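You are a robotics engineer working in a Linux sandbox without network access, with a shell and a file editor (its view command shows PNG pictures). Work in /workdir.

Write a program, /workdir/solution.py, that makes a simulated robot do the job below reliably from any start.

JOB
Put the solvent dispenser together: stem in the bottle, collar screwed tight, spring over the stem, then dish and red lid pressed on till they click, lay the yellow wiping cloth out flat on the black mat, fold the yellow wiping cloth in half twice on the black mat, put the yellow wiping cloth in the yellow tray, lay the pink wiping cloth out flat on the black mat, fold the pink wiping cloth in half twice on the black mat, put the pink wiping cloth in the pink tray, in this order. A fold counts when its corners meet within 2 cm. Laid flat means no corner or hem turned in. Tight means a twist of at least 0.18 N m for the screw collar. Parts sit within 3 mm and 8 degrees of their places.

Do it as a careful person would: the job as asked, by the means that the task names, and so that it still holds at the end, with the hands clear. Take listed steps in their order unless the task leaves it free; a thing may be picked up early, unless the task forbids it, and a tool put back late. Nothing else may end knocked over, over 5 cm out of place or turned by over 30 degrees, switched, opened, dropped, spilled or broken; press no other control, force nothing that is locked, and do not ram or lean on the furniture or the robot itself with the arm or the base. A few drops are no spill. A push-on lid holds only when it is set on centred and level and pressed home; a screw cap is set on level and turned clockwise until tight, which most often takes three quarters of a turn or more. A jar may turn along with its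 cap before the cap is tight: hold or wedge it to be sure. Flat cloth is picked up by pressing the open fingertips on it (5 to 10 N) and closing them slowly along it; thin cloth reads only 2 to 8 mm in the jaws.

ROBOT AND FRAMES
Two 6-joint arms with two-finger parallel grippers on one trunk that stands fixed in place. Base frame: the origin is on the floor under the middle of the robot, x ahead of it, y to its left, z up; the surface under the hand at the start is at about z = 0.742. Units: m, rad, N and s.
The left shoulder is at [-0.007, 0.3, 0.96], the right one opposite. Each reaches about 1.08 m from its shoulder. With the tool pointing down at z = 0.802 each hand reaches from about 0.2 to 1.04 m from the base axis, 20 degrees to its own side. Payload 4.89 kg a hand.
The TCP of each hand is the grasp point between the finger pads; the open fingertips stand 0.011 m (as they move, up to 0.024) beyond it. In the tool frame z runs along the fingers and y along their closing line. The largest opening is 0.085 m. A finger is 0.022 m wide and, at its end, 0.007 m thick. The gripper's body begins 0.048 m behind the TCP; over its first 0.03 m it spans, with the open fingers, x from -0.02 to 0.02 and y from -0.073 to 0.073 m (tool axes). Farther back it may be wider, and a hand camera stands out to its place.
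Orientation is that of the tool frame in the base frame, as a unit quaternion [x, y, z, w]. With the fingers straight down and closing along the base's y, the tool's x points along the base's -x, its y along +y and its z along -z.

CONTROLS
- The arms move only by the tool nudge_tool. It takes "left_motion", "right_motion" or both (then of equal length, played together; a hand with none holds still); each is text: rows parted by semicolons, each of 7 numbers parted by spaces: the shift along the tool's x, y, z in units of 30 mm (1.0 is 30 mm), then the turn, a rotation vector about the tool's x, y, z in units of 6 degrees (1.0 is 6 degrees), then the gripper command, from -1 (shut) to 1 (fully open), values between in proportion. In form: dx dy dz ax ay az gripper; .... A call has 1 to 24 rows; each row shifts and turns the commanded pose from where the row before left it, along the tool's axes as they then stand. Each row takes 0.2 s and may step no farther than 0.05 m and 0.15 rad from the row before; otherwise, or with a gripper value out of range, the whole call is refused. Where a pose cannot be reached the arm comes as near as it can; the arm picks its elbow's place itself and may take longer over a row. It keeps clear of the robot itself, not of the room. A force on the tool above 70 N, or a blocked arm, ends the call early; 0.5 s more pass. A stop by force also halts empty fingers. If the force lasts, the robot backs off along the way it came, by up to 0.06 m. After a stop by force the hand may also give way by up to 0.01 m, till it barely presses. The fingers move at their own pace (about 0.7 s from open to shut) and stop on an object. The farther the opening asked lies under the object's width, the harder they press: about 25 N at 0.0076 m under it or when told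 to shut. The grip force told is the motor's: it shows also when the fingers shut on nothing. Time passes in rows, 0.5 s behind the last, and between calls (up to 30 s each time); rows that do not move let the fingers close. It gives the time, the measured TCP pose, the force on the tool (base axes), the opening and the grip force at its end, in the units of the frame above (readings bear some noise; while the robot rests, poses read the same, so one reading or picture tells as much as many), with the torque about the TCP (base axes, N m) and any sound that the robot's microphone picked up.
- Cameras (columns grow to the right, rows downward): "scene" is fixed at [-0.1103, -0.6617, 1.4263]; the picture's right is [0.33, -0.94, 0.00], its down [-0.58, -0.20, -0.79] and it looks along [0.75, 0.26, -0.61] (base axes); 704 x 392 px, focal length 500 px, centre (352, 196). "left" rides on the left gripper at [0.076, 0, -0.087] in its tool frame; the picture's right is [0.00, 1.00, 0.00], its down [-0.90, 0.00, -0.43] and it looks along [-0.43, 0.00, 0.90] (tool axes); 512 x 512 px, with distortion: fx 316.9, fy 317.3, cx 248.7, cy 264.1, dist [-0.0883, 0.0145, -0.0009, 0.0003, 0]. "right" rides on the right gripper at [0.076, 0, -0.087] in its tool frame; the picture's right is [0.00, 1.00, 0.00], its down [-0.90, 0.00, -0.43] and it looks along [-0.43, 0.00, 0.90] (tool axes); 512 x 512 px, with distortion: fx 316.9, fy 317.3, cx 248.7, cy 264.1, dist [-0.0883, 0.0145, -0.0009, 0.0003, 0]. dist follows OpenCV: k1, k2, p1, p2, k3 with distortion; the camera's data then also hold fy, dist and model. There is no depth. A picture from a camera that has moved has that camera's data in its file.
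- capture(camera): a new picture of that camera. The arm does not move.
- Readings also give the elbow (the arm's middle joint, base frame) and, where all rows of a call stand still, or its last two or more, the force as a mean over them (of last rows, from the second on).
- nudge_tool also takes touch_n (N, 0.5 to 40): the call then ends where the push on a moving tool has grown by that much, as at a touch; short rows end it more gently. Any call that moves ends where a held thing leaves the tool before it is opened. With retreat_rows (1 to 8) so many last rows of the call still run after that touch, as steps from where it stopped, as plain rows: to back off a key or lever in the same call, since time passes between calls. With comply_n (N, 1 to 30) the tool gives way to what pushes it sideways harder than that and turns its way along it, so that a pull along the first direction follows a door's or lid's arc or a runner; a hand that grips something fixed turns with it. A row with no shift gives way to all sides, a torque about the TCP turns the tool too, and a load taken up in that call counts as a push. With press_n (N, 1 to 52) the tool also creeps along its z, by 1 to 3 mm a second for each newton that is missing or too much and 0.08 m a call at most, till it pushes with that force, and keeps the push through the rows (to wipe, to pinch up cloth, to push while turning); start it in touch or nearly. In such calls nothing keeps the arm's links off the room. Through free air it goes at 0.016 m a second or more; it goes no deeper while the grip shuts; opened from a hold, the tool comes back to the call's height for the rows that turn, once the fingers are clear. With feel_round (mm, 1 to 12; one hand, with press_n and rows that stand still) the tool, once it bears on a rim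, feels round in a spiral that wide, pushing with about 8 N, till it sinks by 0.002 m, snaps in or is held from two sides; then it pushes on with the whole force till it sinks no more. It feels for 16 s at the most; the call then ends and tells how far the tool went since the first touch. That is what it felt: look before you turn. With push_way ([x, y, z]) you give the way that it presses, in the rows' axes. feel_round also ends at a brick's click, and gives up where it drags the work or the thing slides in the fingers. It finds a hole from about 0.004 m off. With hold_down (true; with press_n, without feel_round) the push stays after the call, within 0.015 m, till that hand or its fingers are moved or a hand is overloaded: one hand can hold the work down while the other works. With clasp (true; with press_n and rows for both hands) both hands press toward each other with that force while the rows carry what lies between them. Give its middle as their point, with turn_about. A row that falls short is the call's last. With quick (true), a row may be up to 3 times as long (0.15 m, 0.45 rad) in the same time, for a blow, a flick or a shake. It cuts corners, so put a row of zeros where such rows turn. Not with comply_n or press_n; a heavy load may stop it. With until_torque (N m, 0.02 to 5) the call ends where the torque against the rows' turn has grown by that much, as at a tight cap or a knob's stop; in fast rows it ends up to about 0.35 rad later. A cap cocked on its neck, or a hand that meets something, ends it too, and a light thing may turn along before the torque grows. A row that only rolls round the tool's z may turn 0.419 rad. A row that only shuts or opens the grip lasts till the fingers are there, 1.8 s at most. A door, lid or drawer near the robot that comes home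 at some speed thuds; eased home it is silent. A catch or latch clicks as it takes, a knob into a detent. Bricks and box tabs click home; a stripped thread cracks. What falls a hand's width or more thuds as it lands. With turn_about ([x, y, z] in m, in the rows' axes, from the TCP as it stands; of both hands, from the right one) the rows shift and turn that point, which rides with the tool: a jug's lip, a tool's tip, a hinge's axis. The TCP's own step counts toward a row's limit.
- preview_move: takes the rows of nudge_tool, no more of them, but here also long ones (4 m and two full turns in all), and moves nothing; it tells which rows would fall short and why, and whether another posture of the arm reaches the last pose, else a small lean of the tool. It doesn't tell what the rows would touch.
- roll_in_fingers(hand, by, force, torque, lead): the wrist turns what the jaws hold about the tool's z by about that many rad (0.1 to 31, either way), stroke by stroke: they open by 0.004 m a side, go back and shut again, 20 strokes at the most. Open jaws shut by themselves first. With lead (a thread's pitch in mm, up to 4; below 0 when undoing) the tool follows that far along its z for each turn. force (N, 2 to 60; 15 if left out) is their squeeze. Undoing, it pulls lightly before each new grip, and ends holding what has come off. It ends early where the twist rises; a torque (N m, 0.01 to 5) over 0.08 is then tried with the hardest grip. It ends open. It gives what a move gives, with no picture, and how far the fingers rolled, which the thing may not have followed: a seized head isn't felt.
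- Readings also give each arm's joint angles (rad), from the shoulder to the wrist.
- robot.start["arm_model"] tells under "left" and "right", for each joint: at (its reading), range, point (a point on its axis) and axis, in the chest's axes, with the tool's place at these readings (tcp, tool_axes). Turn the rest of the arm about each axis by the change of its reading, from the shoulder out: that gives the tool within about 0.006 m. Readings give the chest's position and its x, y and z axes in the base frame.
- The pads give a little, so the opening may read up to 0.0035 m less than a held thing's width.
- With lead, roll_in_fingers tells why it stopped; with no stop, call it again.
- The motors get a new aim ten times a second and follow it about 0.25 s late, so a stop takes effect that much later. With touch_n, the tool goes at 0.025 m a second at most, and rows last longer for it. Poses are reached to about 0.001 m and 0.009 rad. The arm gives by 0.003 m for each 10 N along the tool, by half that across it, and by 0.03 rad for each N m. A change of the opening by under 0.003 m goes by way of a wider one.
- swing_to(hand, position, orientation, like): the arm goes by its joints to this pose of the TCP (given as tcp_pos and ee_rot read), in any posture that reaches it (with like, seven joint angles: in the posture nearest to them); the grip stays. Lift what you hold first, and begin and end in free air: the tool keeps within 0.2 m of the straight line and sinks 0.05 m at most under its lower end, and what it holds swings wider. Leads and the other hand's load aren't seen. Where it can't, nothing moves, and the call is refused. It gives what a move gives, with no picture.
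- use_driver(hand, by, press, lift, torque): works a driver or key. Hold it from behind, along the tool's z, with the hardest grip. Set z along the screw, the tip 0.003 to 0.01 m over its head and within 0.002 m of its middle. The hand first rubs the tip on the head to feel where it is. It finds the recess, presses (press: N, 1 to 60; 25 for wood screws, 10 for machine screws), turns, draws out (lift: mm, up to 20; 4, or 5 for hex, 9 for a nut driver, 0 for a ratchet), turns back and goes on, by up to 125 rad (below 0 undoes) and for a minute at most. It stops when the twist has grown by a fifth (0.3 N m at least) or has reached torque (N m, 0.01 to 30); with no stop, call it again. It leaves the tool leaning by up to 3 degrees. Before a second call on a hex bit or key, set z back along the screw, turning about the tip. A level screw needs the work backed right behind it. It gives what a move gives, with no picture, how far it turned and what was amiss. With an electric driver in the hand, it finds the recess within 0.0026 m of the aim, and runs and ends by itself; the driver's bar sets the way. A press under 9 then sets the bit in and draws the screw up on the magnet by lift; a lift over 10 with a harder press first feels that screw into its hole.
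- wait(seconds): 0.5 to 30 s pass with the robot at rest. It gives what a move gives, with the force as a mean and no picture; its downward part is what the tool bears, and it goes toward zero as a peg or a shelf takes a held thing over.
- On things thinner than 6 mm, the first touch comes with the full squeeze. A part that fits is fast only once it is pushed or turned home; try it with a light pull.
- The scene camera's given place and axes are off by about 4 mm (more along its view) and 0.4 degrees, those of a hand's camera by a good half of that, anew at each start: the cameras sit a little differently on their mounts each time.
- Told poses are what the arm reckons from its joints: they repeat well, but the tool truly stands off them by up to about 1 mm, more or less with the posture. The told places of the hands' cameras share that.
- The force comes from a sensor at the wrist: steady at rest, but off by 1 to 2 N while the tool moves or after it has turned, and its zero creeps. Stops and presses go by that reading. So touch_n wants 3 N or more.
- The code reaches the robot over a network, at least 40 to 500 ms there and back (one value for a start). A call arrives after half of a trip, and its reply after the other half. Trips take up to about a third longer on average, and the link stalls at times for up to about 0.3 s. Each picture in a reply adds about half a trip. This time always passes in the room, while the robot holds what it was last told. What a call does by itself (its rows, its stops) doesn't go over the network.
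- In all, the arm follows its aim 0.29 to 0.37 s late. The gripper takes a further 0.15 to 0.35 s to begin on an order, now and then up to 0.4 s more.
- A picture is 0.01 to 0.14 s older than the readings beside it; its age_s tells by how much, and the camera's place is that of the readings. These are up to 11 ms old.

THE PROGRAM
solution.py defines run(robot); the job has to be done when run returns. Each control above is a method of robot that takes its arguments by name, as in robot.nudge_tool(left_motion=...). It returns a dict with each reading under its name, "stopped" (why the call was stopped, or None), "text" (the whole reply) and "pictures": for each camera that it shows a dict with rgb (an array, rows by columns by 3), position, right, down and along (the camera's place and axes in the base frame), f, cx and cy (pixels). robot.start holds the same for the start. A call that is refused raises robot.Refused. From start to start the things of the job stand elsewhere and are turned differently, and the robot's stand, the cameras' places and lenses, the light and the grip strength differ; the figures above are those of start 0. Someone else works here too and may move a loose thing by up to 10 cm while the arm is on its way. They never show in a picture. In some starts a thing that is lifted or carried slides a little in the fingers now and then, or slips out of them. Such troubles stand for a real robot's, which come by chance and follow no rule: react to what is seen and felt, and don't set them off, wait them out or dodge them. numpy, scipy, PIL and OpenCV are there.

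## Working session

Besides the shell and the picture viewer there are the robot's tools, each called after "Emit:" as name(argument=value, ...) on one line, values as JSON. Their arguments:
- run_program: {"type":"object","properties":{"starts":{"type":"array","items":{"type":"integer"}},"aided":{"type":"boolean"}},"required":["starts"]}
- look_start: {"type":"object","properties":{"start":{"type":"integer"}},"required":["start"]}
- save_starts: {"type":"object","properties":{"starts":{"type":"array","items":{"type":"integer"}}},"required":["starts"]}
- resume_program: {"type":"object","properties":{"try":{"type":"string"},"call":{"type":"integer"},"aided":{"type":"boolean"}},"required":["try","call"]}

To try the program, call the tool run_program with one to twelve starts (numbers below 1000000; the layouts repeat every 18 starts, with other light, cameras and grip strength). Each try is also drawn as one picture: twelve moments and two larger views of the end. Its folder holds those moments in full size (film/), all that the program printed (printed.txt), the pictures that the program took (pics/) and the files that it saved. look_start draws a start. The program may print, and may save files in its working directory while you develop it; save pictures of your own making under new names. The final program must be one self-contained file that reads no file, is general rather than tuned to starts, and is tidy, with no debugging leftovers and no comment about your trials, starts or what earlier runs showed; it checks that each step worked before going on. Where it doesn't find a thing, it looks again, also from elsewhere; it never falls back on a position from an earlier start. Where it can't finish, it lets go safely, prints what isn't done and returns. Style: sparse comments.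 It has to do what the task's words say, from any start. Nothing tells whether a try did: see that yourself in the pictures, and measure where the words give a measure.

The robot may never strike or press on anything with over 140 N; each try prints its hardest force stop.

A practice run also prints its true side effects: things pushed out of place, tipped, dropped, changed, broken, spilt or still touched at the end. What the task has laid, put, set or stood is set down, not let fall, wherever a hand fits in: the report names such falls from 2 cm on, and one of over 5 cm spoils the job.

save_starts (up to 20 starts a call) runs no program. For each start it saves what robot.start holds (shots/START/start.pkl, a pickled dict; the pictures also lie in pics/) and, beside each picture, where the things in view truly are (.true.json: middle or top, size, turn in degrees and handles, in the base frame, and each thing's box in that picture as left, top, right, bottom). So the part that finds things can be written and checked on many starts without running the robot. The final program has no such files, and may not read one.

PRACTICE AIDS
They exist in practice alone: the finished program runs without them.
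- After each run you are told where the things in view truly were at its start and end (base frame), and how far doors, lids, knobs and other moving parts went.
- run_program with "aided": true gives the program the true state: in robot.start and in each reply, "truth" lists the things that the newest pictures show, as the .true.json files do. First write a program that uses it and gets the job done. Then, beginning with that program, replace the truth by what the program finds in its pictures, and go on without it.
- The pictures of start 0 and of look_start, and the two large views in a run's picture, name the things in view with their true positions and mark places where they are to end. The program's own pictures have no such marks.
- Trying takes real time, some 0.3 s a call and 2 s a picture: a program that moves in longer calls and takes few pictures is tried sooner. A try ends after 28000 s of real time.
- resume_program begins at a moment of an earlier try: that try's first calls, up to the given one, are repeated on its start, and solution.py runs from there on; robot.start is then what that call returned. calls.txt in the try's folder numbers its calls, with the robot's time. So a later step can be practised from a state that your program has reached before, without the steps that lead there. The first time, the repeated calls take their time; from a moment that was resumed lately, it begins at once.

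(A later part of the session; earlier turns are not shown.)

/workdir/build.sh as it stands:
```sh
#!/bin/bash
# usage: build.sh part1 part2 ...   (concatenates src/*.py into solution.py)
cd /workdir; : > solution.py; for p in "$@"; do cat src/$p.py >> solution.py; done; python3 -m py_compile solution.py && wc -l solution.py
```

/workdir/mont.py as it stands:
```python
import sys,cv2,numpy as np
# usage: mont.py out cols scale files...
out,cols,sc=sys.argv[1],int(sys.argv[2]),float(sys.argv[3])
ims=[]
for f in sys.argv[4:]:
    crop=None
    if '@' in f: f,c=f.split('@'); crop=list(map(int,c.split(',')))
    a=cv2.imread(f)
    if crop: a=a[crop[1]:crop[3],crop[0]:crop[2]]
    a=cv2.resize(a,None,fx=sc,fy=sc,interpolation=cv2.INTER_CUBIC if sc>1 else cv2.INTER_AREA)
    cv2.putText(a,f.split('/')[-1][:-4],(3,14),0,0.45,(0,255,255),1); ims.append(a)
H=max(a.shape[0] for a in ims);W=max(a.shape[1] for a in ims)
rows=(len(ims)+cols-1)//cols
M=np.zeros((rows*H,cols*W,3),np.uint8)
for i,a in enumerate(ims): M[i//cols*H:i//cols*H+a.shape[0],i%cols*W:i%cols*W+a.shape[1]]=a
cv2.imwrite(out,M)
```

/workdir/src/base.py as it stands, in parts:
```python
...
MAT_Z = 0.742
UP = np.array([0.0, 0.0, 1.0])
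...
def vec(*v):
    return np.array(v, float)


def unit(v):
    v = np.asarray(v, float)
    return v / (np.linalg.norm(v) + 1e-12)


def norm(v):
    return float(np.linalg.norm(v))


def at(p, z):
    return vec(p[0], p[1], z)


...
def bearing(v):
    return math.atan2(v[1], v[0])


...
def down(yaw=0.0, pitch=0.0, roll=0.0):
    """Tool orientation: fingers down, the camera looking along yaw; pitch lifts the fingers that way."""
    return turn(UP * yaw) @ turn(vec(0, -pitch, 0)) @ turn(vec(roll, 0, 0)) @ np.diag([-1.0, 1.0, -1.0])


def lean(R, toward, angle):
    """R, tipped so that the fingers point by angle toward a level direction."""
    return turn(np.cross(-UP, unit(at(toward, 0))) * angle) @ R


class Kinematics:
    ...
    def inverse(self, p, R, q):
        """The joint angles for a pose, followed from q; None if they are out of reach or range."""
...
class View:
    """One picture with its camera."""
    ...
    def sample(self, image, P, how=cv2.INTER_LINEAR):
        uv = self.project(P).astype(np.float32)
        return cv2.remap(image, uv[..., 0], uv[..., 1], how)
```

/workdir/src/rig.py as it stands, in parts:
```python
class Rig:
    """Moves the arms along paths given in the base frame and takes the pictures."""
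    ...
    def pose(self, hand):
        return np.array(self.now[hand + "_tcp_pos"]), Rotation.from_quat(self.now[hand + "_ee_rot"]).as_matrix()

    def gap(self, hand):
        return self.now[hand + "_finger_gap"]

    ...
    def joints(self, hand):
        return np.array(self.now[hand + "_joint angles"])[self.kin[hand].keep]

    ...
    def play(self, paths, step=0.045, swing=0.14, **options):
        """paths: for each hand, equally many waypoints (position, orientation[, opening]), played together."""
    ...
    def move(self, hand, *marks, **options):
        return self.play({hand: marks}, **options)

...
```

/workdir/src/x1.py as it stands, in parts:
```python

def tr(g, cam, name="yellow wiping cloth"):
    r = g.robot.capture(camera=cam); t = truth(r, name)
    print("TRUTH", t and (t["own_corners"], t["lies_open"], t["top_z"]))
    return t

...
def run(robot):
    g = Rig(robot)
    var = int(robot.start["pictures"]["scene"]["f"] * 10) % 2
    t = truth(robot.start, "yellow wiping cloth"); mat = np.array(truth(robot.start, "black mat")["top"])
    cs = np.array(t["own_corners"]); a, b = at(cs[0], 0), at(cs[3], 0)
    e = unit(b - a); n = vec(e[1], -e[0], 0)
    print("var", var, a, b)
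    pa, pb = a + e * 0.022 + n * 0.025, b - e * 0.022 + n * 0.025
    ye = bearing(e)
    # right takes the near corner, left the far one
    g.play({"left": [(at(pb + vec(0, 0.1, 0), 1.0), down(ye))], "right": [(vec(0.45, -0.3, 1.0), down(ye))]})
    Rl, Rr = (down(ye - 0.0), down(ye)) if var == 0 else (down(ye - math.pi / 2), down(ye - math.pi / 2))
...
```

View /workdir/tmp/a.png

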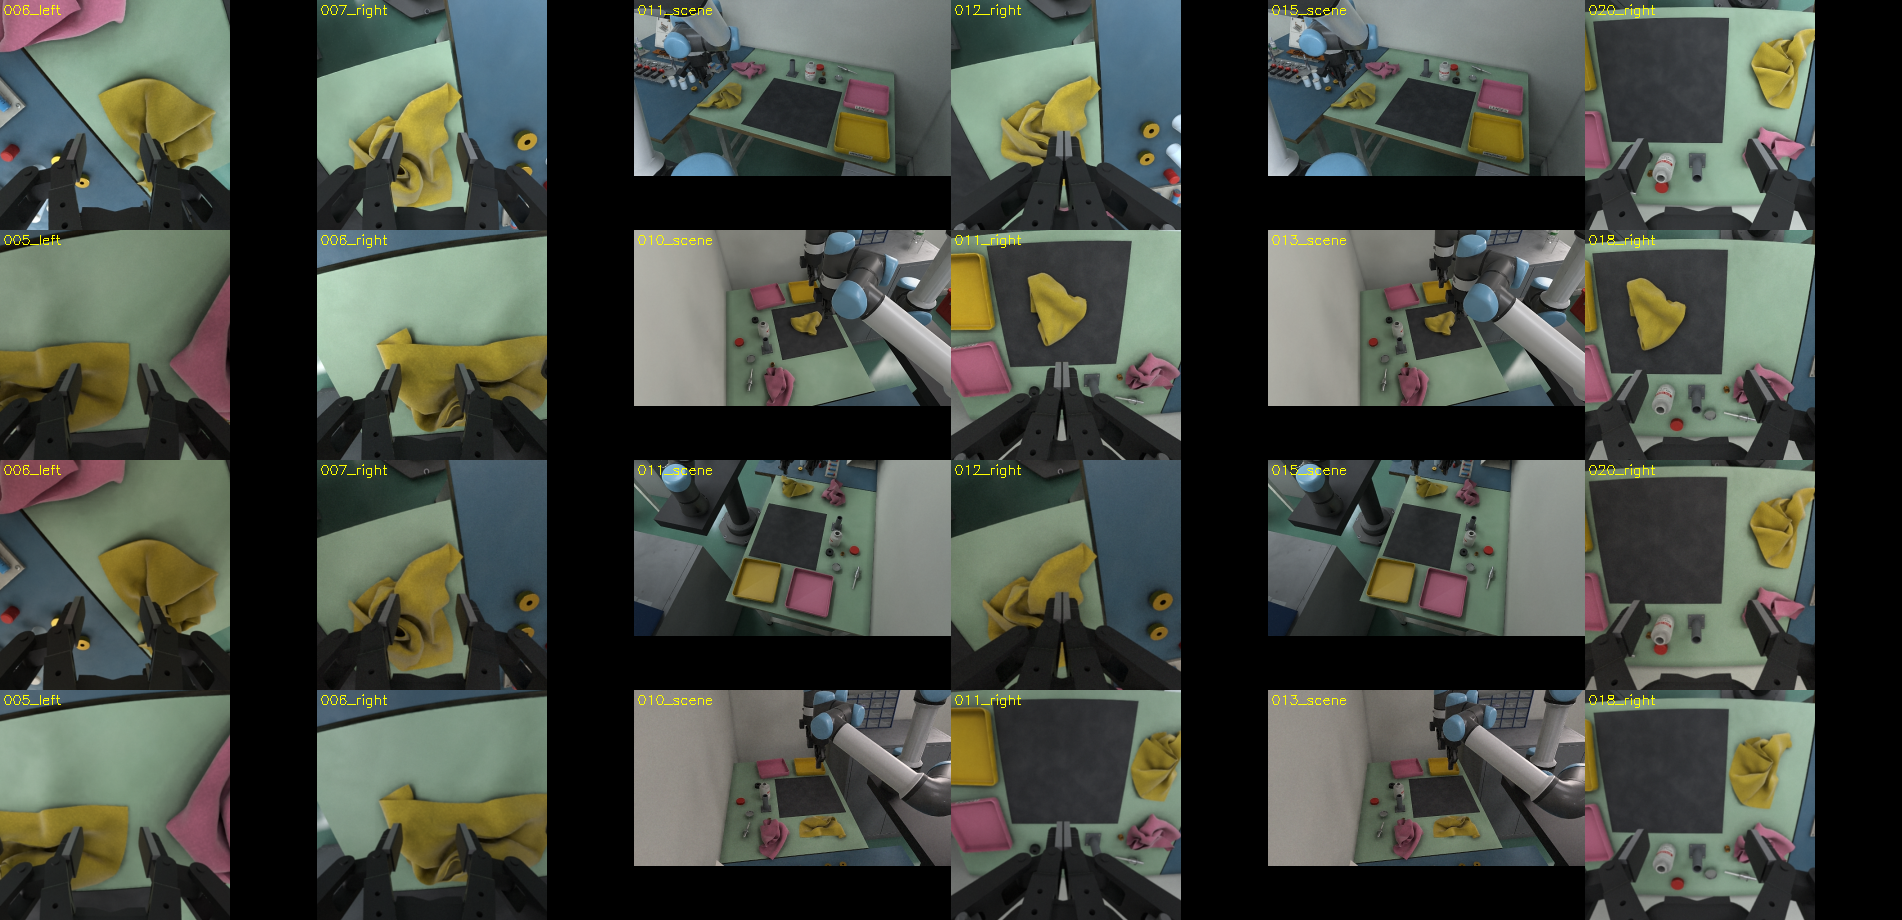

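```bash
cd /workdir
cat > src/dbg.py <<'E'


def log(*a):
    with open("log.txt", "a") as f:
        print(*[np.round(x, 4).tolist() if isinstance(x, (np.ndarray, float)) else x for x in a], file=f)


def show(rig, tag="", hand="right"):
    n = rig.now
    extra = {k: v for k, v in n.items() if not k.startswith(("left_", "right_", "chest", "right joints", "left joints", "stopped", "stops so", "hardest")) and k not in ("text", "time_s", "pictures", "truth", "arm_model")}
    log(tag, hand[0], "t", n["time_s"], "p", n[hand + "_tcp_pos"], "F", n[hand + "_ft_force"], "gap", n[hand + "_finger_gap"], (n["stopped"] or "")[:90], extra or "")


def truth(reply, name):
    for t in reply.get("truth", []):
        if t["name"] == name:
            return t


def variant(robot, n):
    return int(round(robot.start["pictures"]["scene"]["position"][0] * 1e4)) % n


_saved = [0]
def save(tag, im):
    _saved[0] += 1
    cv2.imwrite("v%02d_%s.png" % (_saved[0], tag), im[:, :, ::-1] if im.ndim == 3 else im)
E
cat > src/x2.py <<'E'

TIP = 0.0237
RES = 0.001

def tint(rgb, colour):
    f = cv2.GaussianBlur(rgb.astype(np.float32), (0, 0), 0.8) + 6
    r, g, b = f[..., 0], f[..., 1], f[..., 2]
    if colour == "yellow":
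        return np.minimum((np.minimum(r, g) - b) / r / 0.36, (r / g - 0.75) / 0.2)
    return np.minimum((r - g) / r / 0.17, (b - g) / r / 0.05)

class Plan:
    def __init__(self, view, centre, half=0.3, z=0.745):
        n = int(2 * half / RES)
        self.o = vec(centre[0] + half, centre[1] + half)
        J, I = np.meshgrid(np.arange(n), np.arange(n))
        self.P = np.stack([self.o[0] - I * RES, self.o[1] - J * RES, np.full(I.shape, z)], -1)
        self.view = view
        self.rgb = view.sample(view.rgb, self.P)
    def world(self, ji):
        ji = np.asarray(ji, float)
        return np.stack([self.o[0] - ji[..., 1] * RES, self.o[1] - ji[..., 0] * RES, np.zeros(ji.shape[:-1])], -1)
    def pixel(self, p):
        return (int(round((self.o[1] - p[1]) / RES)), int(round((self.o[0] - p[0]) / RES)))

def outline(view, colour, centre, ymin):
    pl = Plan(view, centre)
    m = (view.sample(tint(view.rgb, colour), pl.P) > 1) & (pl.P[..., 1] > ymin)
    m = cv2.morphologyEx(m.astype(np.uint8), cv2.MORPH_OPEN, np.ones((3, 3)))
    cs, _ = cv2.findContours(m, cv2.RETR_EXTERNAL, cv2.CHAIN_APPROX_NONE)
    c = max(cs, key=cv2.contourArea)
    pts = pl.world(ndimage.gaussian_filter1d(c[:, 0].astype(float), 1.5, axis=0, mode="wrap"))
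    s = np.r_[0, np.cumsum(np.linalg.norm(np.diff(np.vstack([pts, pts[:1]]), axis=0), axis=1))]
    t = np.arange(0, s[-1], 0.001)
    pts = np.stack([np.interp(t, s[:-1], pts[:, k]) for k in range(3)], -1)
    if np.cross(pts, np.roll(pts, -1, 0))[:, 2].sum() < 0:
        pts = pts[::-1]
    return pl, pts, cv2.contourArea(c) * RES ** 2

def corners(pts, arm=35):
    n = len(pts)
    def ang(k):
        a, b = pts - np.roll(pts, k, 0), np.roll(pts, -k, 0) - pts
        return np.arctan2(np.cross(a, b)[:, 2], (a * b).sum(1))
    t = ang(arm) + ang(10)
    out = []
    for i in np.flatnonzero((t == ndimage.maximum_filter1d(t, 31, mode="wrap")) & (ang(arm) > 0.8)):
        a, b = unit(pts[(i - arm) % n] - pts[i]), unit(pts[(i + arm) % n] - pts[i])
        out.append(dict(p=pts[i], i=i, into=unit(a + b), a=a, b=b, wide=math.pi - ang(arm)[i], sharp=math.pi - ang(8)[i]))
    return out

def draw(pl, pts, cs, t, tag, marks=()):
    im = pl.rgb.copy()
    for c in cs:
        cv2.circle(im, pl.pixel(c["p"]), 5, (0, 255, 255), 1); cv2.putText(im, "%d/%d" % (math.degrees(c["wide"]), math.degrees(c["sharp"])), pl.pixel(c["p"]), 0, 0.5, (255, 255, 255), 1)
    for k, c in enumerate(t["own_corners"] if t else []):
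        cv2.circle(im, pl.pixel(c), 4, (255, 0, 0), -1)
    for m in marks: cv2.circle(im, pl.pixel(m), 5, (0, 0, 255), -1)
    if t: cv2.putText(im, "%.2f" % t["lies_open"], (5, 590), 0, 1, (255, 255, 255), 2)
    save(tag, im)

def snap(g, cam, colour):
    r = g.robot.capture(camera=cam)
    t = truth(r, colour + " wiping cloth"); log("TRUTH", t and (t["own_corners"], t["lies_open"], t["top_z"]))
    return View(r["pictures"][cam]), t

def fit(g, hand, tip, R):
    k = g.kin[hand]
    for a in np.radians(np.arange(0, 70, 3)):
        R1 = lean(R, tip - k.point[0], a)
        p = tip - R1[:, 2] * TIP
        q = k.inverse(p, R1, g.joints(hand))
        if q is not None and q[2] > 0.3:
            return p, R1
    log("unreachable", hand, tip)
    return tip - R[:, 2] * TIP, R

def pinch(g, spots, o=0.055, n=4, f=7):
    low = {}
    for h, (c, R) in spots.items():
        low[h] = at(c, MAT_Z + 0.004 + 0.011 * abs(R[2, 0])) - R[:, 2] * 0.0195
    g.play({h: [(low[h] + UP * 0.07, R, o), (low[h] + UP * 0.02, R), (low[h], R)] for h, (c, R) in spots.items()})
    for h in spots: show(g, "down", h)
    for h, (c, R) in spots.items():
        p = g.pose(h)[0]
        g.play({h: [(p, R)] * 3 + [(p, R, x) for x in np.linspace(o, 0, n + 1)[1:]] + [(p, R, 0)]}, press_n=f, push_way=list(R.T @ -UP))
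        show(g, "pinch", h)

def run(robot):
    g = Rig(robot)
    var = variant(robot, 6)
    colour = ("yellow", "pink")[var % 2]
    twist = (0.0, 0.45, -0.45)[var // 2]
    log("var", colour, twist)
    mat = np.array(truth(robot.start, "black mat")["top"])
    c = mat + (vec(-0.07, 0.32, 0) if colour == "yellow" else vec(0.19, 0.33, 0))
    park = (vec(0.42, 0.25, 1.05), down(-0.8))
    g.play({"left": [park], "right": [(at(c, 1.0) - vec(0.03, 0.1, 0), down(0.0))]})
    v, t = snap(g, "right", colour)
    pl, pts, area = outline(v, colour, c, mat[1] - 0.19)
    cs = corners(pts)
    best = min(cs, key=lambda k: abs(k["wide"] - 1.5) + abs(k["sharp"] - 1.6))
    for it in range(2):
        spot = best["p"] + best["into"] * 0.038
        draw(pl, pts, cs, t, "pick", [spot])
        yaw = np.clip(bearing(best["into"]), -2.6, 2.6)
        g.move("right", (at(spot, 0.88), down(yaw / 2), 0.055))
        pinch(g, {"right": (spot, down(yaw))})
        S, E = mat + vec(0.0, 0.31, 0), mat + vec(0.10, -0.11, 0)
        d = bearing(E - S); R = down(d + math.pi / 2 + twist)
        g.move("right", (at(spot, 0.85), down(yaw)), fit(g, "right", at((spot + S) / 2, 1.12), down(yaw / 2)), (at(S, 1.17), R)); show(g, "lift")
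        if g.gap("right") < 0.0005: return
        g.move("right", (at(S, 1.11), R), (at(S + 0.3 * (E - S), 1.04), R), (at(S + 0.75 * (E - S), 0.86), R), (at(E, 0.78), R), step=0.03); show(g, "laid")
        g.move("left", fit(g, "left", at(mat + vec(-0.04, 0.17, 0), 0.98), down(-1.2, -0.1)))
        v, t = snap(g, "left", colour)
        pl, pts, area = outline(v, colour, mat + vec(0, 0.08, 0), mat[1] - 0.19)
        cs = corners(pts)
        draw(pl, pts, cs, t, "laid")
        if it == 0:
            best = max(cs, key=lambda k: norm(k["p"] - at(E, 0)))
            g.play({"left": [park], "right": [(*g.pose("right"), 0.05)]})
            g.move("right", (at(E, 0.88), R))
E
cat > r.sh <<'E'
#!/bin/bash
# r.sh cols scale glob : montage of the newest batch's saved pictures, one row per run; prints logs unless Q=1
cd /workdir; B=${B:-$(ls runs | sort | tail -1 | cut -d_ -f1)}; F=""
for R in $(ls -d runs/${B}_* | sort -V); do
  [ -z "$Q" ] && { echo "== $R"; cut -c1-${W:-170} $R/log.txt | grep -E "${G:-.}"; }
  n=0; for f in $(ls $R/$3 2>/dev/null | tail -n ${T:-$1} | head -n $1); do F="$F $f$CROP"; n=$((n+1)); done
  while [ $n -lt $1 ]; do F="$F tmp/blank.png"; n=$((n+1)); done
done
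python3 mont.py tmp/a.png $(( $1 * ${K:-1} )) $2 $F
E
chmod +x r.sh; python3 -c "
import cv2,numpy as np; cv2.imwrite('tmp/blank.png',np.zeros((50,50,3),np.uint8))"
./build.sh base rig dbg x2
```

```text
364 solution.py
```

Emit:
run_program(starts=[0,18,36,54,72,13,31,49], aided=true)

```text
start 0: the program ran to its end; ended at 60 s after 18 calls; force stops 0; side effects: wk pink is still touched; picture: runs/006_start0/film.png
truly, at the start (base frame, m): pump stem middle [0.967, -0.609, 0.751], turned 172.0 degrees; bronze spring middle [0.89, -0.495, 0.748], turned 4.0 degrees; screw collar middle [0.825, -0.502, 0.749], turned 12.0 degrees; steel dish middle [0.868, -0.578, 0.749], turned 90.0 degrees; red dust lid middle [0.947, -0.46, 0.748], turned 152.0 degrees; yellow wiping cloth middle [0.534, -0.106, 0.755], its own corners [[0.466, -0.011, 0.74], [0.477, -0.12, 0.741], [0.483, -0.166, 0.755], [0.662, -0.058, 0.741]], 33% lying open; black mat top [0.6, -0.435, 0.742], turned -90.0 degrees; yellow tray top [0.517, -0.729, 0.744], turned -86.0 degrees; pink wiping cloth middle [0.79, -0.099, 0.758], its own corners [[0.779, -0.095, 0.741], [0.834, -0.173, 0.779], [0.75, -0.104, 0.774], [0.823, -0.014, 0.741]], 25% lying open; pink tray top [0.766, -0.727, 0.744], turned -90.0 degrees; brass thumb nut middle [0.545, 0.067, 0.748], turned -90.0 degrees; mist hood middle [0.545, 0.128, 0.765], turned -90.0 degrees; brass thumb nut middle [0.607, 0.067, 0.748], turned -90.0 degrees; mist hood middle [0.607, 0.128, 0.765], turned -90.0 degrees; mist hood middle [0.545, 0.19, 0.765], turned -90.0 degrees; red link plug middle [0.67, 0.13, 0.752], turned -90.0 degrees
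truly, at the end (base frame, m): pump stem middle [0.967, -0.609, 0.751], turned 172.0 degrees; screw collar middle [0.825, -0.502, 0.749], turned 12.0 degrees; steel dish middle [0.868, -0.578, 0.749], turned 90.0 degrees; red dust lid middle [0.947, -0.46, 0.748], turned 152.0 degrees; yellow wiping cloth middle [0.534, -0.106, 0.755], its own corners [[0.466, -0.011, 0.74], [0.477, -0.12, 0.741], [0.483, -0.166, 0.755], [0.662, -0.058, 0.741]], 33% lying open; black mat top [0.6, -0.435, 0.742], turned -90.0 degrees; yellow tray top [0.517, -0.729, 0.744], turned -86.0 degrees; pink wiping cloth middle [0.692, -0.439, 0.757], its own corners [[0.705, -0.547, 0.746], [0.664, -0.398, 0.745], [0.758, -0.316, 0.752], [0.617, -0.348, 0.743]], 31% lying open; pink tray top [0.766, -0.727, 0.744], turned -90.0 degrees; dispenser bottle middle [0.84, -0.435, 0.786], turned -90.0 degrees; pink tray middle [0.766, -0.727, 0.755], turned -90.0 degrees; yellow tray middle [0.517, -0.729, 0.755], turned -86.0 degrees

start 18: the program ran to its end; ended at 61 s after 18 calls; force stops 0; side effects: wk pink is still touched; picture: runs/006_start18/film.png
truly, at the start (base frame, m): pump stem middle [0.967, -0.609, 0.751], turned 172.0 degrees; bronze spring middle [0.89, -0.495, 0.748], turned 4.0 degrees; screw collar middle [0.825, -0.502, 0.749], turned 12.0 degrees; steel dish middle [0.868, -0.578, 0.749], turned 90.0 degrees; red dust lid middle [0.947, -0.46, 0.748], turned 152.0 degrees; yellow wiping cloth middle [0.534, -0.106, 0.755], its own corners [[0.466, -0.011, 0.74], [0.477, -0.12, 0.741], [0.483, -0.166, 0.755], [0.662, -0.058, 0.741]], 33% lying open; black mat top [0.6, -0.435, 0.742], turned -90.0 degrees; yellow tray top [0.517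, -0.729, 0.744], turned -86.0 degrees; pink wiping cloth middle [0.79, -0.099, 0.758], its own corners [[0.779, -0.095, 0.741], [0.834, -0.173, 0.779], [0.75, -0.104, 0.774], [0.823, -0.014, 0.741]], 25% lying open; pink tray top [0.766, -0.727, 0.744], turned -90.0 degrees; brass thumb nut middle [0.545, 0.067, 0.748], turned -90.0 degrees; brass thumb nut middle [0.607, 0.067, 0.748], turned -90.0 degrees; yellow tray middle [0.517, -0.729, 0.755], turned -86.0 degrees; mist hood middle [0.545, 0.128, 0.765], turned -90.0 degrees; mist hood middle [0.607, 0.128, 0.765], turned -90.0 degrees; red link plug middle [0.67, 0.13, 0.752], turned -90.0 degrees
truly, at the end (base frame, m): pump stem middle [0.967, -0.609, 0.751], turned 172.0 degrees; bronze spring middle [0.89, -0.495, 0.748], turned 4.0 degrees; screw collar middle [0.825, -0.502, 0.749], turned 12.0 degrees; steel dish middle [0.868, -0.578, 0.749], turned 90.0 degrees; red dust lid middle [0.947, -0.46, 0.748], turned 152.0 degrees; yellow wiping cloth middle [0.534, -0.106, 0.755], its own corners [[0.466, -0.011, 0.74], [0.477, -0.12, 0.741], [0.483, -0.166, 0.755], [0.662, -0.058, 0.741]], 33% lying open; black mat top [0.6, -0.435, 0.742], turned -90.0 degrees; yellow tray top [0.517, -0.729, 0.744], turned -86.0 degrees; pink wiping cloth middle [0.715, -0.46, 0.756], its own corners [[0.681, -0.467, 0.743], [0.672, -0.536, 0.753], [0.634, -0.407, 0.744], [0.67, -0.309, 0.743]], 31% lying open; pink tray top [0.766, -0.727, 0.744], turned -90.0 degrees; dispenser bottle middle [0.84, -0.435, 0.786], turned -90.0 degrees; pink tray middle [0.766, -0.727, 0.755], turned -90.0 degrees; yellow tray middle [0.517, -0.729, 0.755], turned -86.0 degrees; brass thumb nut middle [0.607, 0.067, 0.748], turned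 -90.0 degrees

start 36: the program ran to its end; ended at 50 s after 18 calls; force stops 0; side effects: wk pink is still touched; picture: runs/006_start36/film.png
truly, at the start (base frame, m): pump stem middle [0.967, -0.609, 0.751], turned 172.0 degrees; bronze spring middle [0.89, -0.495, 0.748], turned 4.0 degrees; screw collar middle [0.825, -0.502, 0.749], turned 12.0 degrees; steel dish middle [0.868, -0.578, 0.749], turned 90.0 degrees; red dust lid middle [0.947, -0.46, 0.748], turned 152.0 degrees; yellow wiping cloth middle [0.534, -0.106, 0.755], its own corners [[0.466, -0.011, 0.74], [0.477, -0.12, 0.741], [0.483, -0.166, 0.755], [0.662, -0.058, 0.741]], 33% lying open; black mat top [0.6, -0.435, 0.742], turned -90.0 degrees; yellow tray top [0.517, -0.729, 0.744], turned -86.0 degrees; pink wiping cloth middle [0.79, -0.099, 0.758], its own corners [[0.779, -0.095, 0.741], [0.834, -0.173, 0.779], [0.75, -0.104, 0.774], [0.823, -0.014, 0.741]], 25% lying open; pink tray top [0.766, -0.727, 0.744], turned -90.0 degrees; brass thumb nut middle [0.545, 0.067, 0.748], turned -90.0 degrees; mist hood middle [0.545, 0.128, 0.765], turned -90.0 degrees; brass thumb nut middle [0.607, 0.067, 0.748], turned -90.0 degrees; mist hood middle [0.607, 0.128, 0.765], turned -90.0 degrees; yellow tray middle [0.517, -0.729, 0.755], turned -86.0 degrees; mist hood middle [0.545, 0.19, 0.765], turned -90.0 degrees
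truly, at the end (base frame, m): pump stem middle [0.967, -0.609, 0.751], turned 172.0 degrees; bronze spring middle [0.89, -0.495, 0.748], turned 4.0 degrees; screw collar middle [0.825, -0.502, 0.749], turned 12.0 degrees; steel dish middle [0.868, -0.578, 0.749], turned 90.0 degrees; red dust lid middle [0.947, -0.46, 0.748], turned 152.0 degrees; yellow wiping cloth middle [0.534, -0.106, 0.755], its own corners [[0.466, -0.011, 0.74], [0.477, -0.12, 0.741], [0.483, -0.166, 0.755], [0.662, -0.058, 0.741]], 33% lying open; black mat top [0.6, -0.435, 0.742], turned -90.0 degrees; yellow tray top [0.517, -0.729, 0.744], turned -86.0 degrees; pink wiping cloth middle [0.72, -0.451, 0.754], its own corners [[0.685, -0.49, 0.745], [0.674, -0.545, 0.775], [0.636, -0.388, 0.745], [0.688, -0.291, 0.743]], 36% lying open; pink tray top [0.766, -0.727, 0.744], turned -90.0 degrees; dispenser bottle middle [0.84, -0.435, 0.786], turned -90.0 degrees; pink tray middle [0.766, -0.727, 0.755], turned -90.0 degrees; yellow tray middle [0.517, -0.729, 0.755], turned -86.0 degrees

start 54: the program ran to its end; ended at 53 s after 18 calls; force stops 0; side effects: wk yellow is still touched; picture: runs/006_start54/film.png
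truly, at the start (base frame, m): pump stem middle [0.967, -0.609, 0.751], turned 172.0 degrees; bronze spring middle [0.89, -0.495, 0.748], turned 4.0 degrees; screw collar middle [0.825, -0.502, 0.749], turned 12.0 degrees; steel dish middle [0.868, -0.578, 0.749], turned 90.0 degrees; red dust lid middle [0.947, -0.46, 0.748], turned 152.0 degrees; yellow wiping cloth middle [0.534, -0.106, 0.755], its own corners [[0.466, -0.011, 0.74], [0.477, -0.12, 0.741], [0.483, -0.166, 0.755], [0.662, -0.058, 0.741]], 33% lying open; black mat top [0.6, -0.435, 0.742], turned -90.0 degrees; yellow tray top [0.517, -0.729, 0.744], turned -86.0 degrees; pink wiping cloth middle [0.79, -0.099, 0.758], its own corners [[0.779, -0.095, 0.741], [0.834, -0.173, 0.779], [0.75, -0.104, 0.774], [0.823, -0.014, 0.741]], 25% lying open; pink tray top [0.766, -0.727, 0.744], turned -90.0 degrees; brass thumb nut middle [0.545, 0.067, 0.748], turned -90.0 degrees; brass thumb nut middle [0.607, 0.067, 0.748], turned -90.0 degrees; mist hood middle [0.545, 0.128, 0.765], turned -90.0 degrees; mist hood middle [0.607, 0.128, 0.765], turned -90.0 degrees; red link plug middle [0.67, 0.13, 0.752], turned -90.0 degrees; mist hood middle [0.545, 0.19, 0.765], turned -90.0 degrees
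truly, at the end (base frame, m): pump stem middle [0.967, -0.609, 0.751], turned 172.0 degrees; bronze spring middle [0.89, -0.495, 0.748], turned 4.0 degrees; screw collar middle [0.825, -0.502, 0.749], turned 12.0 degrees; steel dish middle [0.868, -0.578, 0.749], turned 90.0 degrees; red dust lid middle [0.947, -0.46, 0.748], turned 152.0 degrees; yellow wiping cloth middle [0.685, -0.393, 0.752], its own corners [[0.617, -0.231, 0.743], [0.617, -0.349, 0.746], [0.685, -0.567, 0.774], [0.67, -0.385, 0.744]], 40% lying open; black mat top [0.6, -0.435, 0.742], turned -90.0 degrees; yellow tray top [0.517, -0.729, 0.744], turned -86.0 degrees; pink wiping cloth middle [0.79, -0.099, 0.758], its own corners [[0.779, -0.095, 0.741], [0.834, -0.173, 0.779], [0.75, -0.104, 0.774], [0.823, -0.014, 0.741]], 25% lying open; pink tray top [0.766, -0.727, 0.744], turned -90.0 degrees; dispenser bottle middle [0.84, -0.435, 0.786], turned -90.0 degrees; pink tray middle [0.766, -0.727, 0.755], turned -90.0 degrees; yellow tray middle [0.517, -0.729, 0.755], turned -86.0 degrees

start 72: the program ran to its end; ended at 60 s after 18 calls; force stops 0; side effects: wk yellow is still touched; picture: runs/006_start72/film.png
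truly, at the start (base frame, m): pump stem middle [0.967, -0.609, 0.751], turned 172.0 degrees; bronze spring middle [0.89, -0.495, 0.748], turned 4.0 degrees; screw collar middle [0.825, -0.502, 0.749], turned 12.0 degrees; steel dish middle [0.868, -0.578, 0.749], turned 90.0 degrees; red dust lid middle [0.947, -0.46, 0.748], turned 152.0 degrees; yellow wiping cloth middle [0.534, -0.106, 0.755], its own corners [[0.466, -0.011, 0.74], [0.477, -0.12, 0.741], [0.483, -0.166, 0.755], [0.662, -0.058, 0.741]], 33% lying open; black mat top [0.6, -0.435, 0.742], turned -90.0 degrees; yellow tray top [0.517, -0.729, 0.744], turned -86.0 degrees; pink wiping cloth middle [0.79, -0.099, 0.758], its own corners [[0.779, -0.095, 0.741], [0.834, -0.173, 0.779], [0.75, -0.104, 0.774], [0.823, -0.014, 0.741]], 25% lying open; pink tray top [0.766, -0.727, 0.744], turned -90.0 degrees; brass thumb nut middle [0.545, 0.067, 0.748], turned -90.0 degrees; brass thumb nut middle [0.607, 0.067, 0.748], turned -90.0 degrees; mist hood middle [0.545, 0.128, 0.765], turned -90.0 degrees; mist hood middle [0.607, 0.128, 0.765], turned -90.0 degrees; mist hood middle [0.545, 0.19, 0.765], turned -90.0 degrees; red link plug middle [0.67, 0.13, 0.752], turned -90.0 degrees
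truly, at the end (base frame, m): pump stem middle [0.967, -0.609, 0.751], turned 172.0 degrees; screw collar middle [0.825, -0.502, 0.749], turned 12.0 degrees; steel dish middle [0.868, -0.578, 0.749], turned 90.0 degrees; yellow wiping cloth middle [0.69, -0.447, 0.757], its own corners [[0.593, -0.309, 0.743], [0.692, -0.378, 0.743], [0.661, -0.509, 0.745], [0.71, -0.451, 0.743]], 32% lying open; black mat top [0.6, -0.435, 0.742], turned -90.0 degrees; yellow tray top [0.517, -0.729, 0.744], turned -86.0 degrees; pink wiping cloth middle [0.79, -0.099, 0.758], its own corners [[0.779, -0.095, 0.741], [0.834, -0.173, 0.779], [0.75, -0.104, 0.774], [0.823, -0.014, 0.741]], 25% lying open; pink tray top [0.766, -0.727, 0.744], turned -90.0 degrees; dispenser bottle middle [0.84, -0.435, 0.786], turned -90.0 degrees; pink tray middle [0.766, -0.727, 0.755], turned -90.0 degrees; yellow tray middle [0.517, -0.729, 0.755], turned -86.0 degrees; brass thumb nut middle [0.545, 0.067, 0.748], turned -90.0 degrees; brass thumb nut middle [0.607, 0.067, 0.748], turned -90.0 degrees

start 13: the program ran to its end; ended at 62 s after 18 calls; force stops 0; side effects: wk yellow is still touched; picture: runs/006_start13/film.png
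truly, at the start (base frame, m): pump stem middle [0.886, -0.233, 0.751], turned 169.0 degrees; bronze spring middle [0.777, -0.287, 0.748], turned -23.0 degrees; screw collar middle [0.829, -0.593, 0.749], turned -56.0 degrees; steel dish middle [0.874, -0.338, 0.749], turned 174.0 degrees; red dust lid middle [0.926, -0.456, 0.748], turned 153.0 degrees; yellow wiping cloth middle [0.513, -0.213, 0.756], its own corners [[0.465, -0.128, 0.746], [0.452, -0.229, 0.741], [0.46, -0.273, 0.749], [0.643, -0.163, 0.741]], 34% lying open; black mat top [0.55, -0.485, 0.742], turned -90.0 degrees; yellow tray top [0.485, -0.771, 0.744], turned -93.0 degrees; pink wiping cloth middle [0.765, -0.183, 0.762], its own corners [[0.783, -0.186, 0.746], [0.797, -0.268, 0.764], [0.741, -0.188, 0.799], [0.791, -0.073, 0.741]], 27% lying open; pink tray top [0.731, -0.778, 0.744], turned -83.0 degrees; mist hood middle [0.557, 0.078, 0.765], turned -90.0 degrees; brass thumb nut middle [0.557, 0.017, 0.748], turned -90.0 degrees; mist hood middle [0.495, 0.078, 0.765], turned -90.0 degrees; brass thumb nut middle [0.495, 0.017, 0.748], turned -90.0 degrees; red link plug middle [0.62, 0.08, 0.752], turned -90.0 degrees; mist hood middle [0.557, 0.14, 0.765], turned -90.0 degrees
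truly, at the end (base frame, m): pump stem middle [0.886, -0.233, 0.751], turned 169.0 degrees; bronze spring middle [0.777, -0.287, 0.748], turned -23.0 degrees; screw collar middle [0.829, -0.593, 0.749], turned -56.0 degrees; steel dish middle [0.874, -0.338, 0.749], turned 174.0 degrees; red dust lid middle [0.926, -0.456, 0.748], turned 153.0 degrees; yellow wiping cloth middle [0.659, -0.447, 0.75], its own corners [[0.71, -0.267, 0.751], [0.603, -0.43, 0.744], [0.616, -0.594, 0.771], [0.627, -0.435, 0.743]], 44% lying open; black mat top [0.55, -0.485, 0.742], turned -90.0 degrees; yellow tray top [0.485, -0.771, 0.744], turned -93.0 degrees; pink wiping cloth middle [0.765, -0.183, 0.762], its own corners [[0.783, -0.186, 0.746], [0.797, -0.268, 0.764], [0.741, -0.188, 0.799], [0.791, -0.073, 0.741]], 27% lying open; pink tray top [0.731, -0.778, 0.744], turned -83.0 degrees; dispenser bottle middle [0.79, -0.485, 0.786], turned -90.0 degrees; pink tray middle [0.731, -0.778, 0.755], turned -83.0 degrees; yellow tray middle [0.485, -0.771, 0.755], turned -93.0 degrees

start 31: the program ran to its end; ended at 58 s after 18 calls; force stops 0; side effects: wk yellow is still touched; picture: runs/006_start31/film.png
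truly, at the start (base frame, m): pump stem middle [0.886, -0.233, 0.751], turned 169.0 degrees; screw collar middle [0.829, -0.593, 0.749], turned -56.0 degrees; steel dish middle [0.874, -0.338, 0.749], turned 174.0 degrees; red dust lid middle [0.926, -0.456, 0.748], turned 153.0 degrees; yellow wiping cloth middle [0.513, -0.213, 0.756], its own corners [[0.465, -0.128, 0.746], [0.452, -0.229, 0.741], [0.46, -0.273, 0.749], [0.643, -0.163, 0.741]], 34% lying open; black mat top [0.55, -0.485, 0.742], turned -90.0 degrees; yellow tray top [0.485, -0.771, 0.744], turned -93.0 degrees; pink wiping cloth middle [0.765, -0.183, 0.762], its own corners [[0.783, -0.186, 0.746], [0.797, -0.268, 0.764], [0.741, -0.188, 0.799], [0.791, -0.073, 0.741]], 27% lying open; pink tray top [0.731, -0.778, 0.744], turned -83.0 degrees; brass thumb nut middle [0.557, 0.017, 0.748], turned -90.0 degrees; mist hood middle [0.557, 0.078, 0.765], turned -90.0 degrees; brass thumb nut middle [0.495, 0.017, 0.748], turned -90.0 degrees; mist hood middle [0.495, 0.078, 0.765], turned -90.0 degrees; yellow tray middle [0.485, -0.771, 0.755], turned -93.0 degrees; red link plug middle [0.62, 0.08, 0.752], turned -90.0 degrees; blue battery cell middle [0.7, 0.014, 0.753], turned -90.0 degrees
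truly, at the end (base frame, m): pump stem middle [0.886, -0.233, 0.751], turned 169.0 degrees; bronze spring middle [0.777, -0.287, 0.748], turned -23.0 degrees; screw collar middle [0.829, -0.593, 0.749], turned -56.0 degrees; steel dish middle [0.874, -0.338, 0.749], turned 174.0 degrees; red dust lid middle [0.926, -0.456, 0.748], turned 153.0 degrees; yellow wiping cloth middle [0.678, -0.467, 0.751], its own corners [[0.723, -0.294, 0.755], [0.606, -0.44, 0.743], [0.62, -0.609, 0.773], [0.604, -0.507, 0.743]], 41% lying open; black mat top [0.55, -0.485, 0.742], turned -90.0 degrees; yellow tray top [0.485, -0.771, 0.744], turned -93.0 degrees; pink wiping cloth middle [0.765, -0.183, 0.762], its own corners [[0.783, -0.186, 0.746], [0.797, -0.268, 0.764], [0.741, -0.188, 0.799], [0.791, -0.073, 0.741]], 27% lying open; pink tray top [0.731, -0.778, 0.744], turned -83.0 degrees; dispenser bottle middle [0.79, -0.485, 0.786], turned -90.0 degrees; pink tray middle [0.731, -0.778, 0.755], turned -83.0 degrees; yellow tray middle [0.485, -0.771, 0.755], turned -93.0 degrees; brass thumb nut middle [0.495, 0.017, 0.748], turned -90.0 degrees; brass thumb nut middle [0.557, 0.017, 0.748], turned -90.0 degrees

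start 49: the program ran to its end; ended at 51 s after 18 calls; force stops 0; side effects: wk pink is still touched; picture: runs/006_start49/film.png
truly, at the start (base frame, m): pump stem middle [0.886, -0.233, 0.751], turned 169.0 degrees; bronze spring middle [0.777, -0.287, 0.748], turned -23.0 degrees; screw collar middle [0.829, -0.593, 0.749], turned -56.0 degrees; steel dish middle [0.874, -0.338, 0.749], turned 174.0 degrees; red dust lid middle [0.926, -0.456, 0.748], turned 153.0 degrees; yellow wiping cloth middle [0.513, -0.213, 0.756], its own corners [[0.465, -0.128, 0.746], [0.452, -0.229, 0.741], [0.46, -0.273, 0.749], [0.643, -0.163, 0.741]], 34% lying open; black mat top [0.55, -0.485, 0.742], turned -90.0 degrees; yellow tray top [0.485, -0.771, 0.744], turned -93.0 degrees; pink wiping cloth middle [0.765, -0.183, 0.762], its own corners [[0.783, -0.186, 0.746], [0.797, -0.268, 0.764], [0.741, -0.188, 0.799], [0.791, -0.073, 0.741]], 27% lying open; pink tray top [0.731, -0.778, 0.744], turned -83.0 degrees; mist hood middle [0.557, 0.078, 0.765], turned -90.0 degrees; brass thumb nut middle [0.557, 0.017, 0.748], turned -90.0 degrees; mist hood middle [0.495, 0.078, 0.765], turned -90.0 degrees; brass thumb nut middle [0.495, 0.017, 0.748], turned -90.0 degrees; red link plug middle [0.62, 0.08, 0.752], turned -90.0 degrees; mist hood middle [0.557, 0.14, 0.765], turned -90.0 degrees
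truly, at the end (base frame, m): pump stem middle [0.886, -0.233, 0.751], turned 169.0 degrees; bronze spring middle [0.777, -0.287, 0.748], turned -23.0 degrees; screw collar middle [0.829, -0.593, 0.749], turned -56.0 degrees; steel dish middle [0.874, -0.338, 0.749], turned 174.0 degrees; red dust lid middle [0.926, -0.456, 0.748], turned 153.0 degrees; yellow wiping cloth middle [0.513, -0.213, 0.756], its own corners [[0.465, -0.128, 0.746], [0.452, -0.229, 0.741], [0.46, -0.273, 0.749], [0.643, -0.163, 0.741]], 34% lying open; black mat top [0.55, -0.485, 0.742], turned -90.0 degrees; yellow tray top [0.485, -0.771, 0.744], turned -93.0 degrees; pink wiping cloth middle [0.671, -0.549, 0.761], its own corners [[0.667, -0.421, 0.743], [0.654, -0.594, 0.743], [0.682, -0.567, 0.802], [0.674, -0.545, 0.743]], 20% lying open; pink tray top [0.731, -0.778, 0.744], turned -83.0 degrees; dispenser bottle middle [0.79, -0.485, 0.786], turned -90.0 degrees; pink tray middle [0.731, -0.778, 0.755], turned -83.0 degrees; yellow tray middle [0.485, -0.771, 0.755], turned -93.0 degrees; brass thumb nut middle [0.495, 0.017, 0.748], turned -90.0 degrees; brass thumb nut middle [0.557, 0.017, 0.748], turned -90.0 degrees
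```

```bash
cd /workdir; ls -ld --time-style=+%T runs/006* | cut -c30-; ls runs/006_start0; G='var|pinch|lift|unre' K=2 ./r.sh 3 0.5 'v0[124]*.png'
```

```text
 05:09:48 runs/006_start0
 05:09:15 runs/006_start13
 05:09:24 runs/006_start18
 05:09:04 runs/006_start31
 05:08:40 runs/006_start36
 05:09:34 runs/006_start49
 05:09:23 runs/006_start54
 05:09:20 runs/006_start72
calls.txt
film
film.png
log.txt
pics
printed.txt
solution.py
v01_pick.png
v02_laid.png
v03_pick.png
v04_laid.png
== runs/006_start0
var pink 0.0
pinch r t 13.6 p [0.8013, -0.0155, 0.7672] F [1.7, -4.3, 8.2] gap 0.0076  
lift r t 18.9 p [0.603, -0.1247, 1.1674] F [0.2, 0.6, 0.2] gap 0.0055  
pinch r t 46.3 p [0.7297, -0.356, 0.768] F [-0.6, -0.2, 6.4] gap 0.0051  
lift r t 51.0 p [0.599, -0.1263, 1.1659] F [0.2, -0.4, 0.1] gap 0.004  
== runs/006_start13
var yellow 0.0
pinch r t 16.6 p [0.4515, -0.1681, 0.7676] F [3.2, 3.0, 5.7] gap 0.0048  
lift r t 21.2 p [0.5512, -0.1777, 1.1658] F [-0.3, -0.8, 0.8] gap 0.0044  
pinch r t 48.6 p [0.639, -0.3331, 0.7673] F [0.8, 2.0, 7.4] gap 0.0027  
lift r t 52.7 p [0.5515, -0.1747, 1.168] F [0.1, -1.1, 0.4] gap 0.0027  
== runs/006_start18
var pink -0.45
pinch r t 16.3 p [0.7982, -0.0126, 0.768] F [-1.1, 2.0, 6.6] gap 0.0056  
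lift r t 21.3 p [0.6017, -0.1275, 1.1684] F [0.8, 0.7, 0.2] gap 0.0048  
pinch r t 49.0 p [0.6817, -0.3468, 0.7685] F [-1.1, 1.6, 6.7] gap 0.006  
lift r t 52.6 p [0.6, -0.124, 1.167] F [0.0, 0.2, 0.1] gap 0.0036  
== runs/006_start31
var yellow 0.0
pinch r t 14.2 p [0.4516, -0.1657, 0.7674] F [2.5, -0.1, 7.7] gap 0.0081  
lift r t 18.7 p [0.5521, -0.1751, 1.167] F [-0.3, 0.0, -0.4] gap 0.004  
pinch r t 44.1 p [0.6845, -0.3501, 0.7677] F [-0.5, 0.7, 7.3] gap 0.004  
lift r t 48.2 p [0.5509, -0.1752, 1.1678] F [0.0, -0.6, -0.2] gap 0.0036  
== runs/006_start36
var pink -0.45
pinch r t 12.9 p [0.7991, -0.0079, 0.7676] F [-0.7, 8.4, 6.4] gap 0.0037  
lift r t 17.6 p [0.6017, -0.1276, 1.1685] F [0.2, 0.2, -0.2] gap 0.0037  
pinch r t 38.6 p [0.6948, -0.3337, 0.7687] F [1.1, 1.6, 6.3] gap 0.0064  
lift r t 41.9 p [0.6002, -0.1246, 1.1679] F [-0.4, -0.2, -0.3] gap 0.0037  
== runs/006_start49
var pink 0.0
pinch r t 9.2 p [0.735, -0.1876, 0.77] F [-0.3, -0.4, 7.5] gap 0.005  
lift r t 12.3 p [0.5535, -0.1752, 1.1687] F [0.4, 0.0, -0.6] gap 0.0036  
pinch r t 36.8 p [0.6773, -0.5111, 0.7697] F [-2.9, -3.9, 8.1] gap 0.0076  
lift r t 41.9 p [0.552, -0.1771, 1.1707] F [0.7, 0.1, -0.5] gap 0.005  
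== runs/006_start54
var yellow 0.45
pinch r t 11.5 p [0.4775, -0.0517, 0.7647] F [2.4, 0.9, 7.1] gap 0.0045  
lift r t 15.6 p [0.5994, -0.1254, 1.1663] F [-1.8, 1.3, 1.0] gap 0.0045  
pinch r t 39.6 p [0.7546, -0.3208, 0.7671] F [0.6, -1.6, 7.8] gap 0.0029  
lift r t 44.1 p [0.6031, -0.1267, 1.167] F [-0.7, 0.8, 0.5] gap 0.0029  
== runs/006_start72
var yellow 0.45
pinch r t 15.3 p [0.4702, -0.0491, 0.7651] F [-0.6, -1.5, 3.2] gap 0.0049  
lift r t 19.4 p [0.6022, -0.1245, 1.1684] F [-0.1, -0.4, -0.9] gap 0.0043  
pinch r t 46.3 p [0.7411, -0.3343, 0.7681] F [-3.1, -1.8, 8.1] gap 0.0049  
lift r t 51.7 p [0.5982, -0.1263, 1.1658] F [0.0, 0.3, -0.7] gap 0.0032  
```

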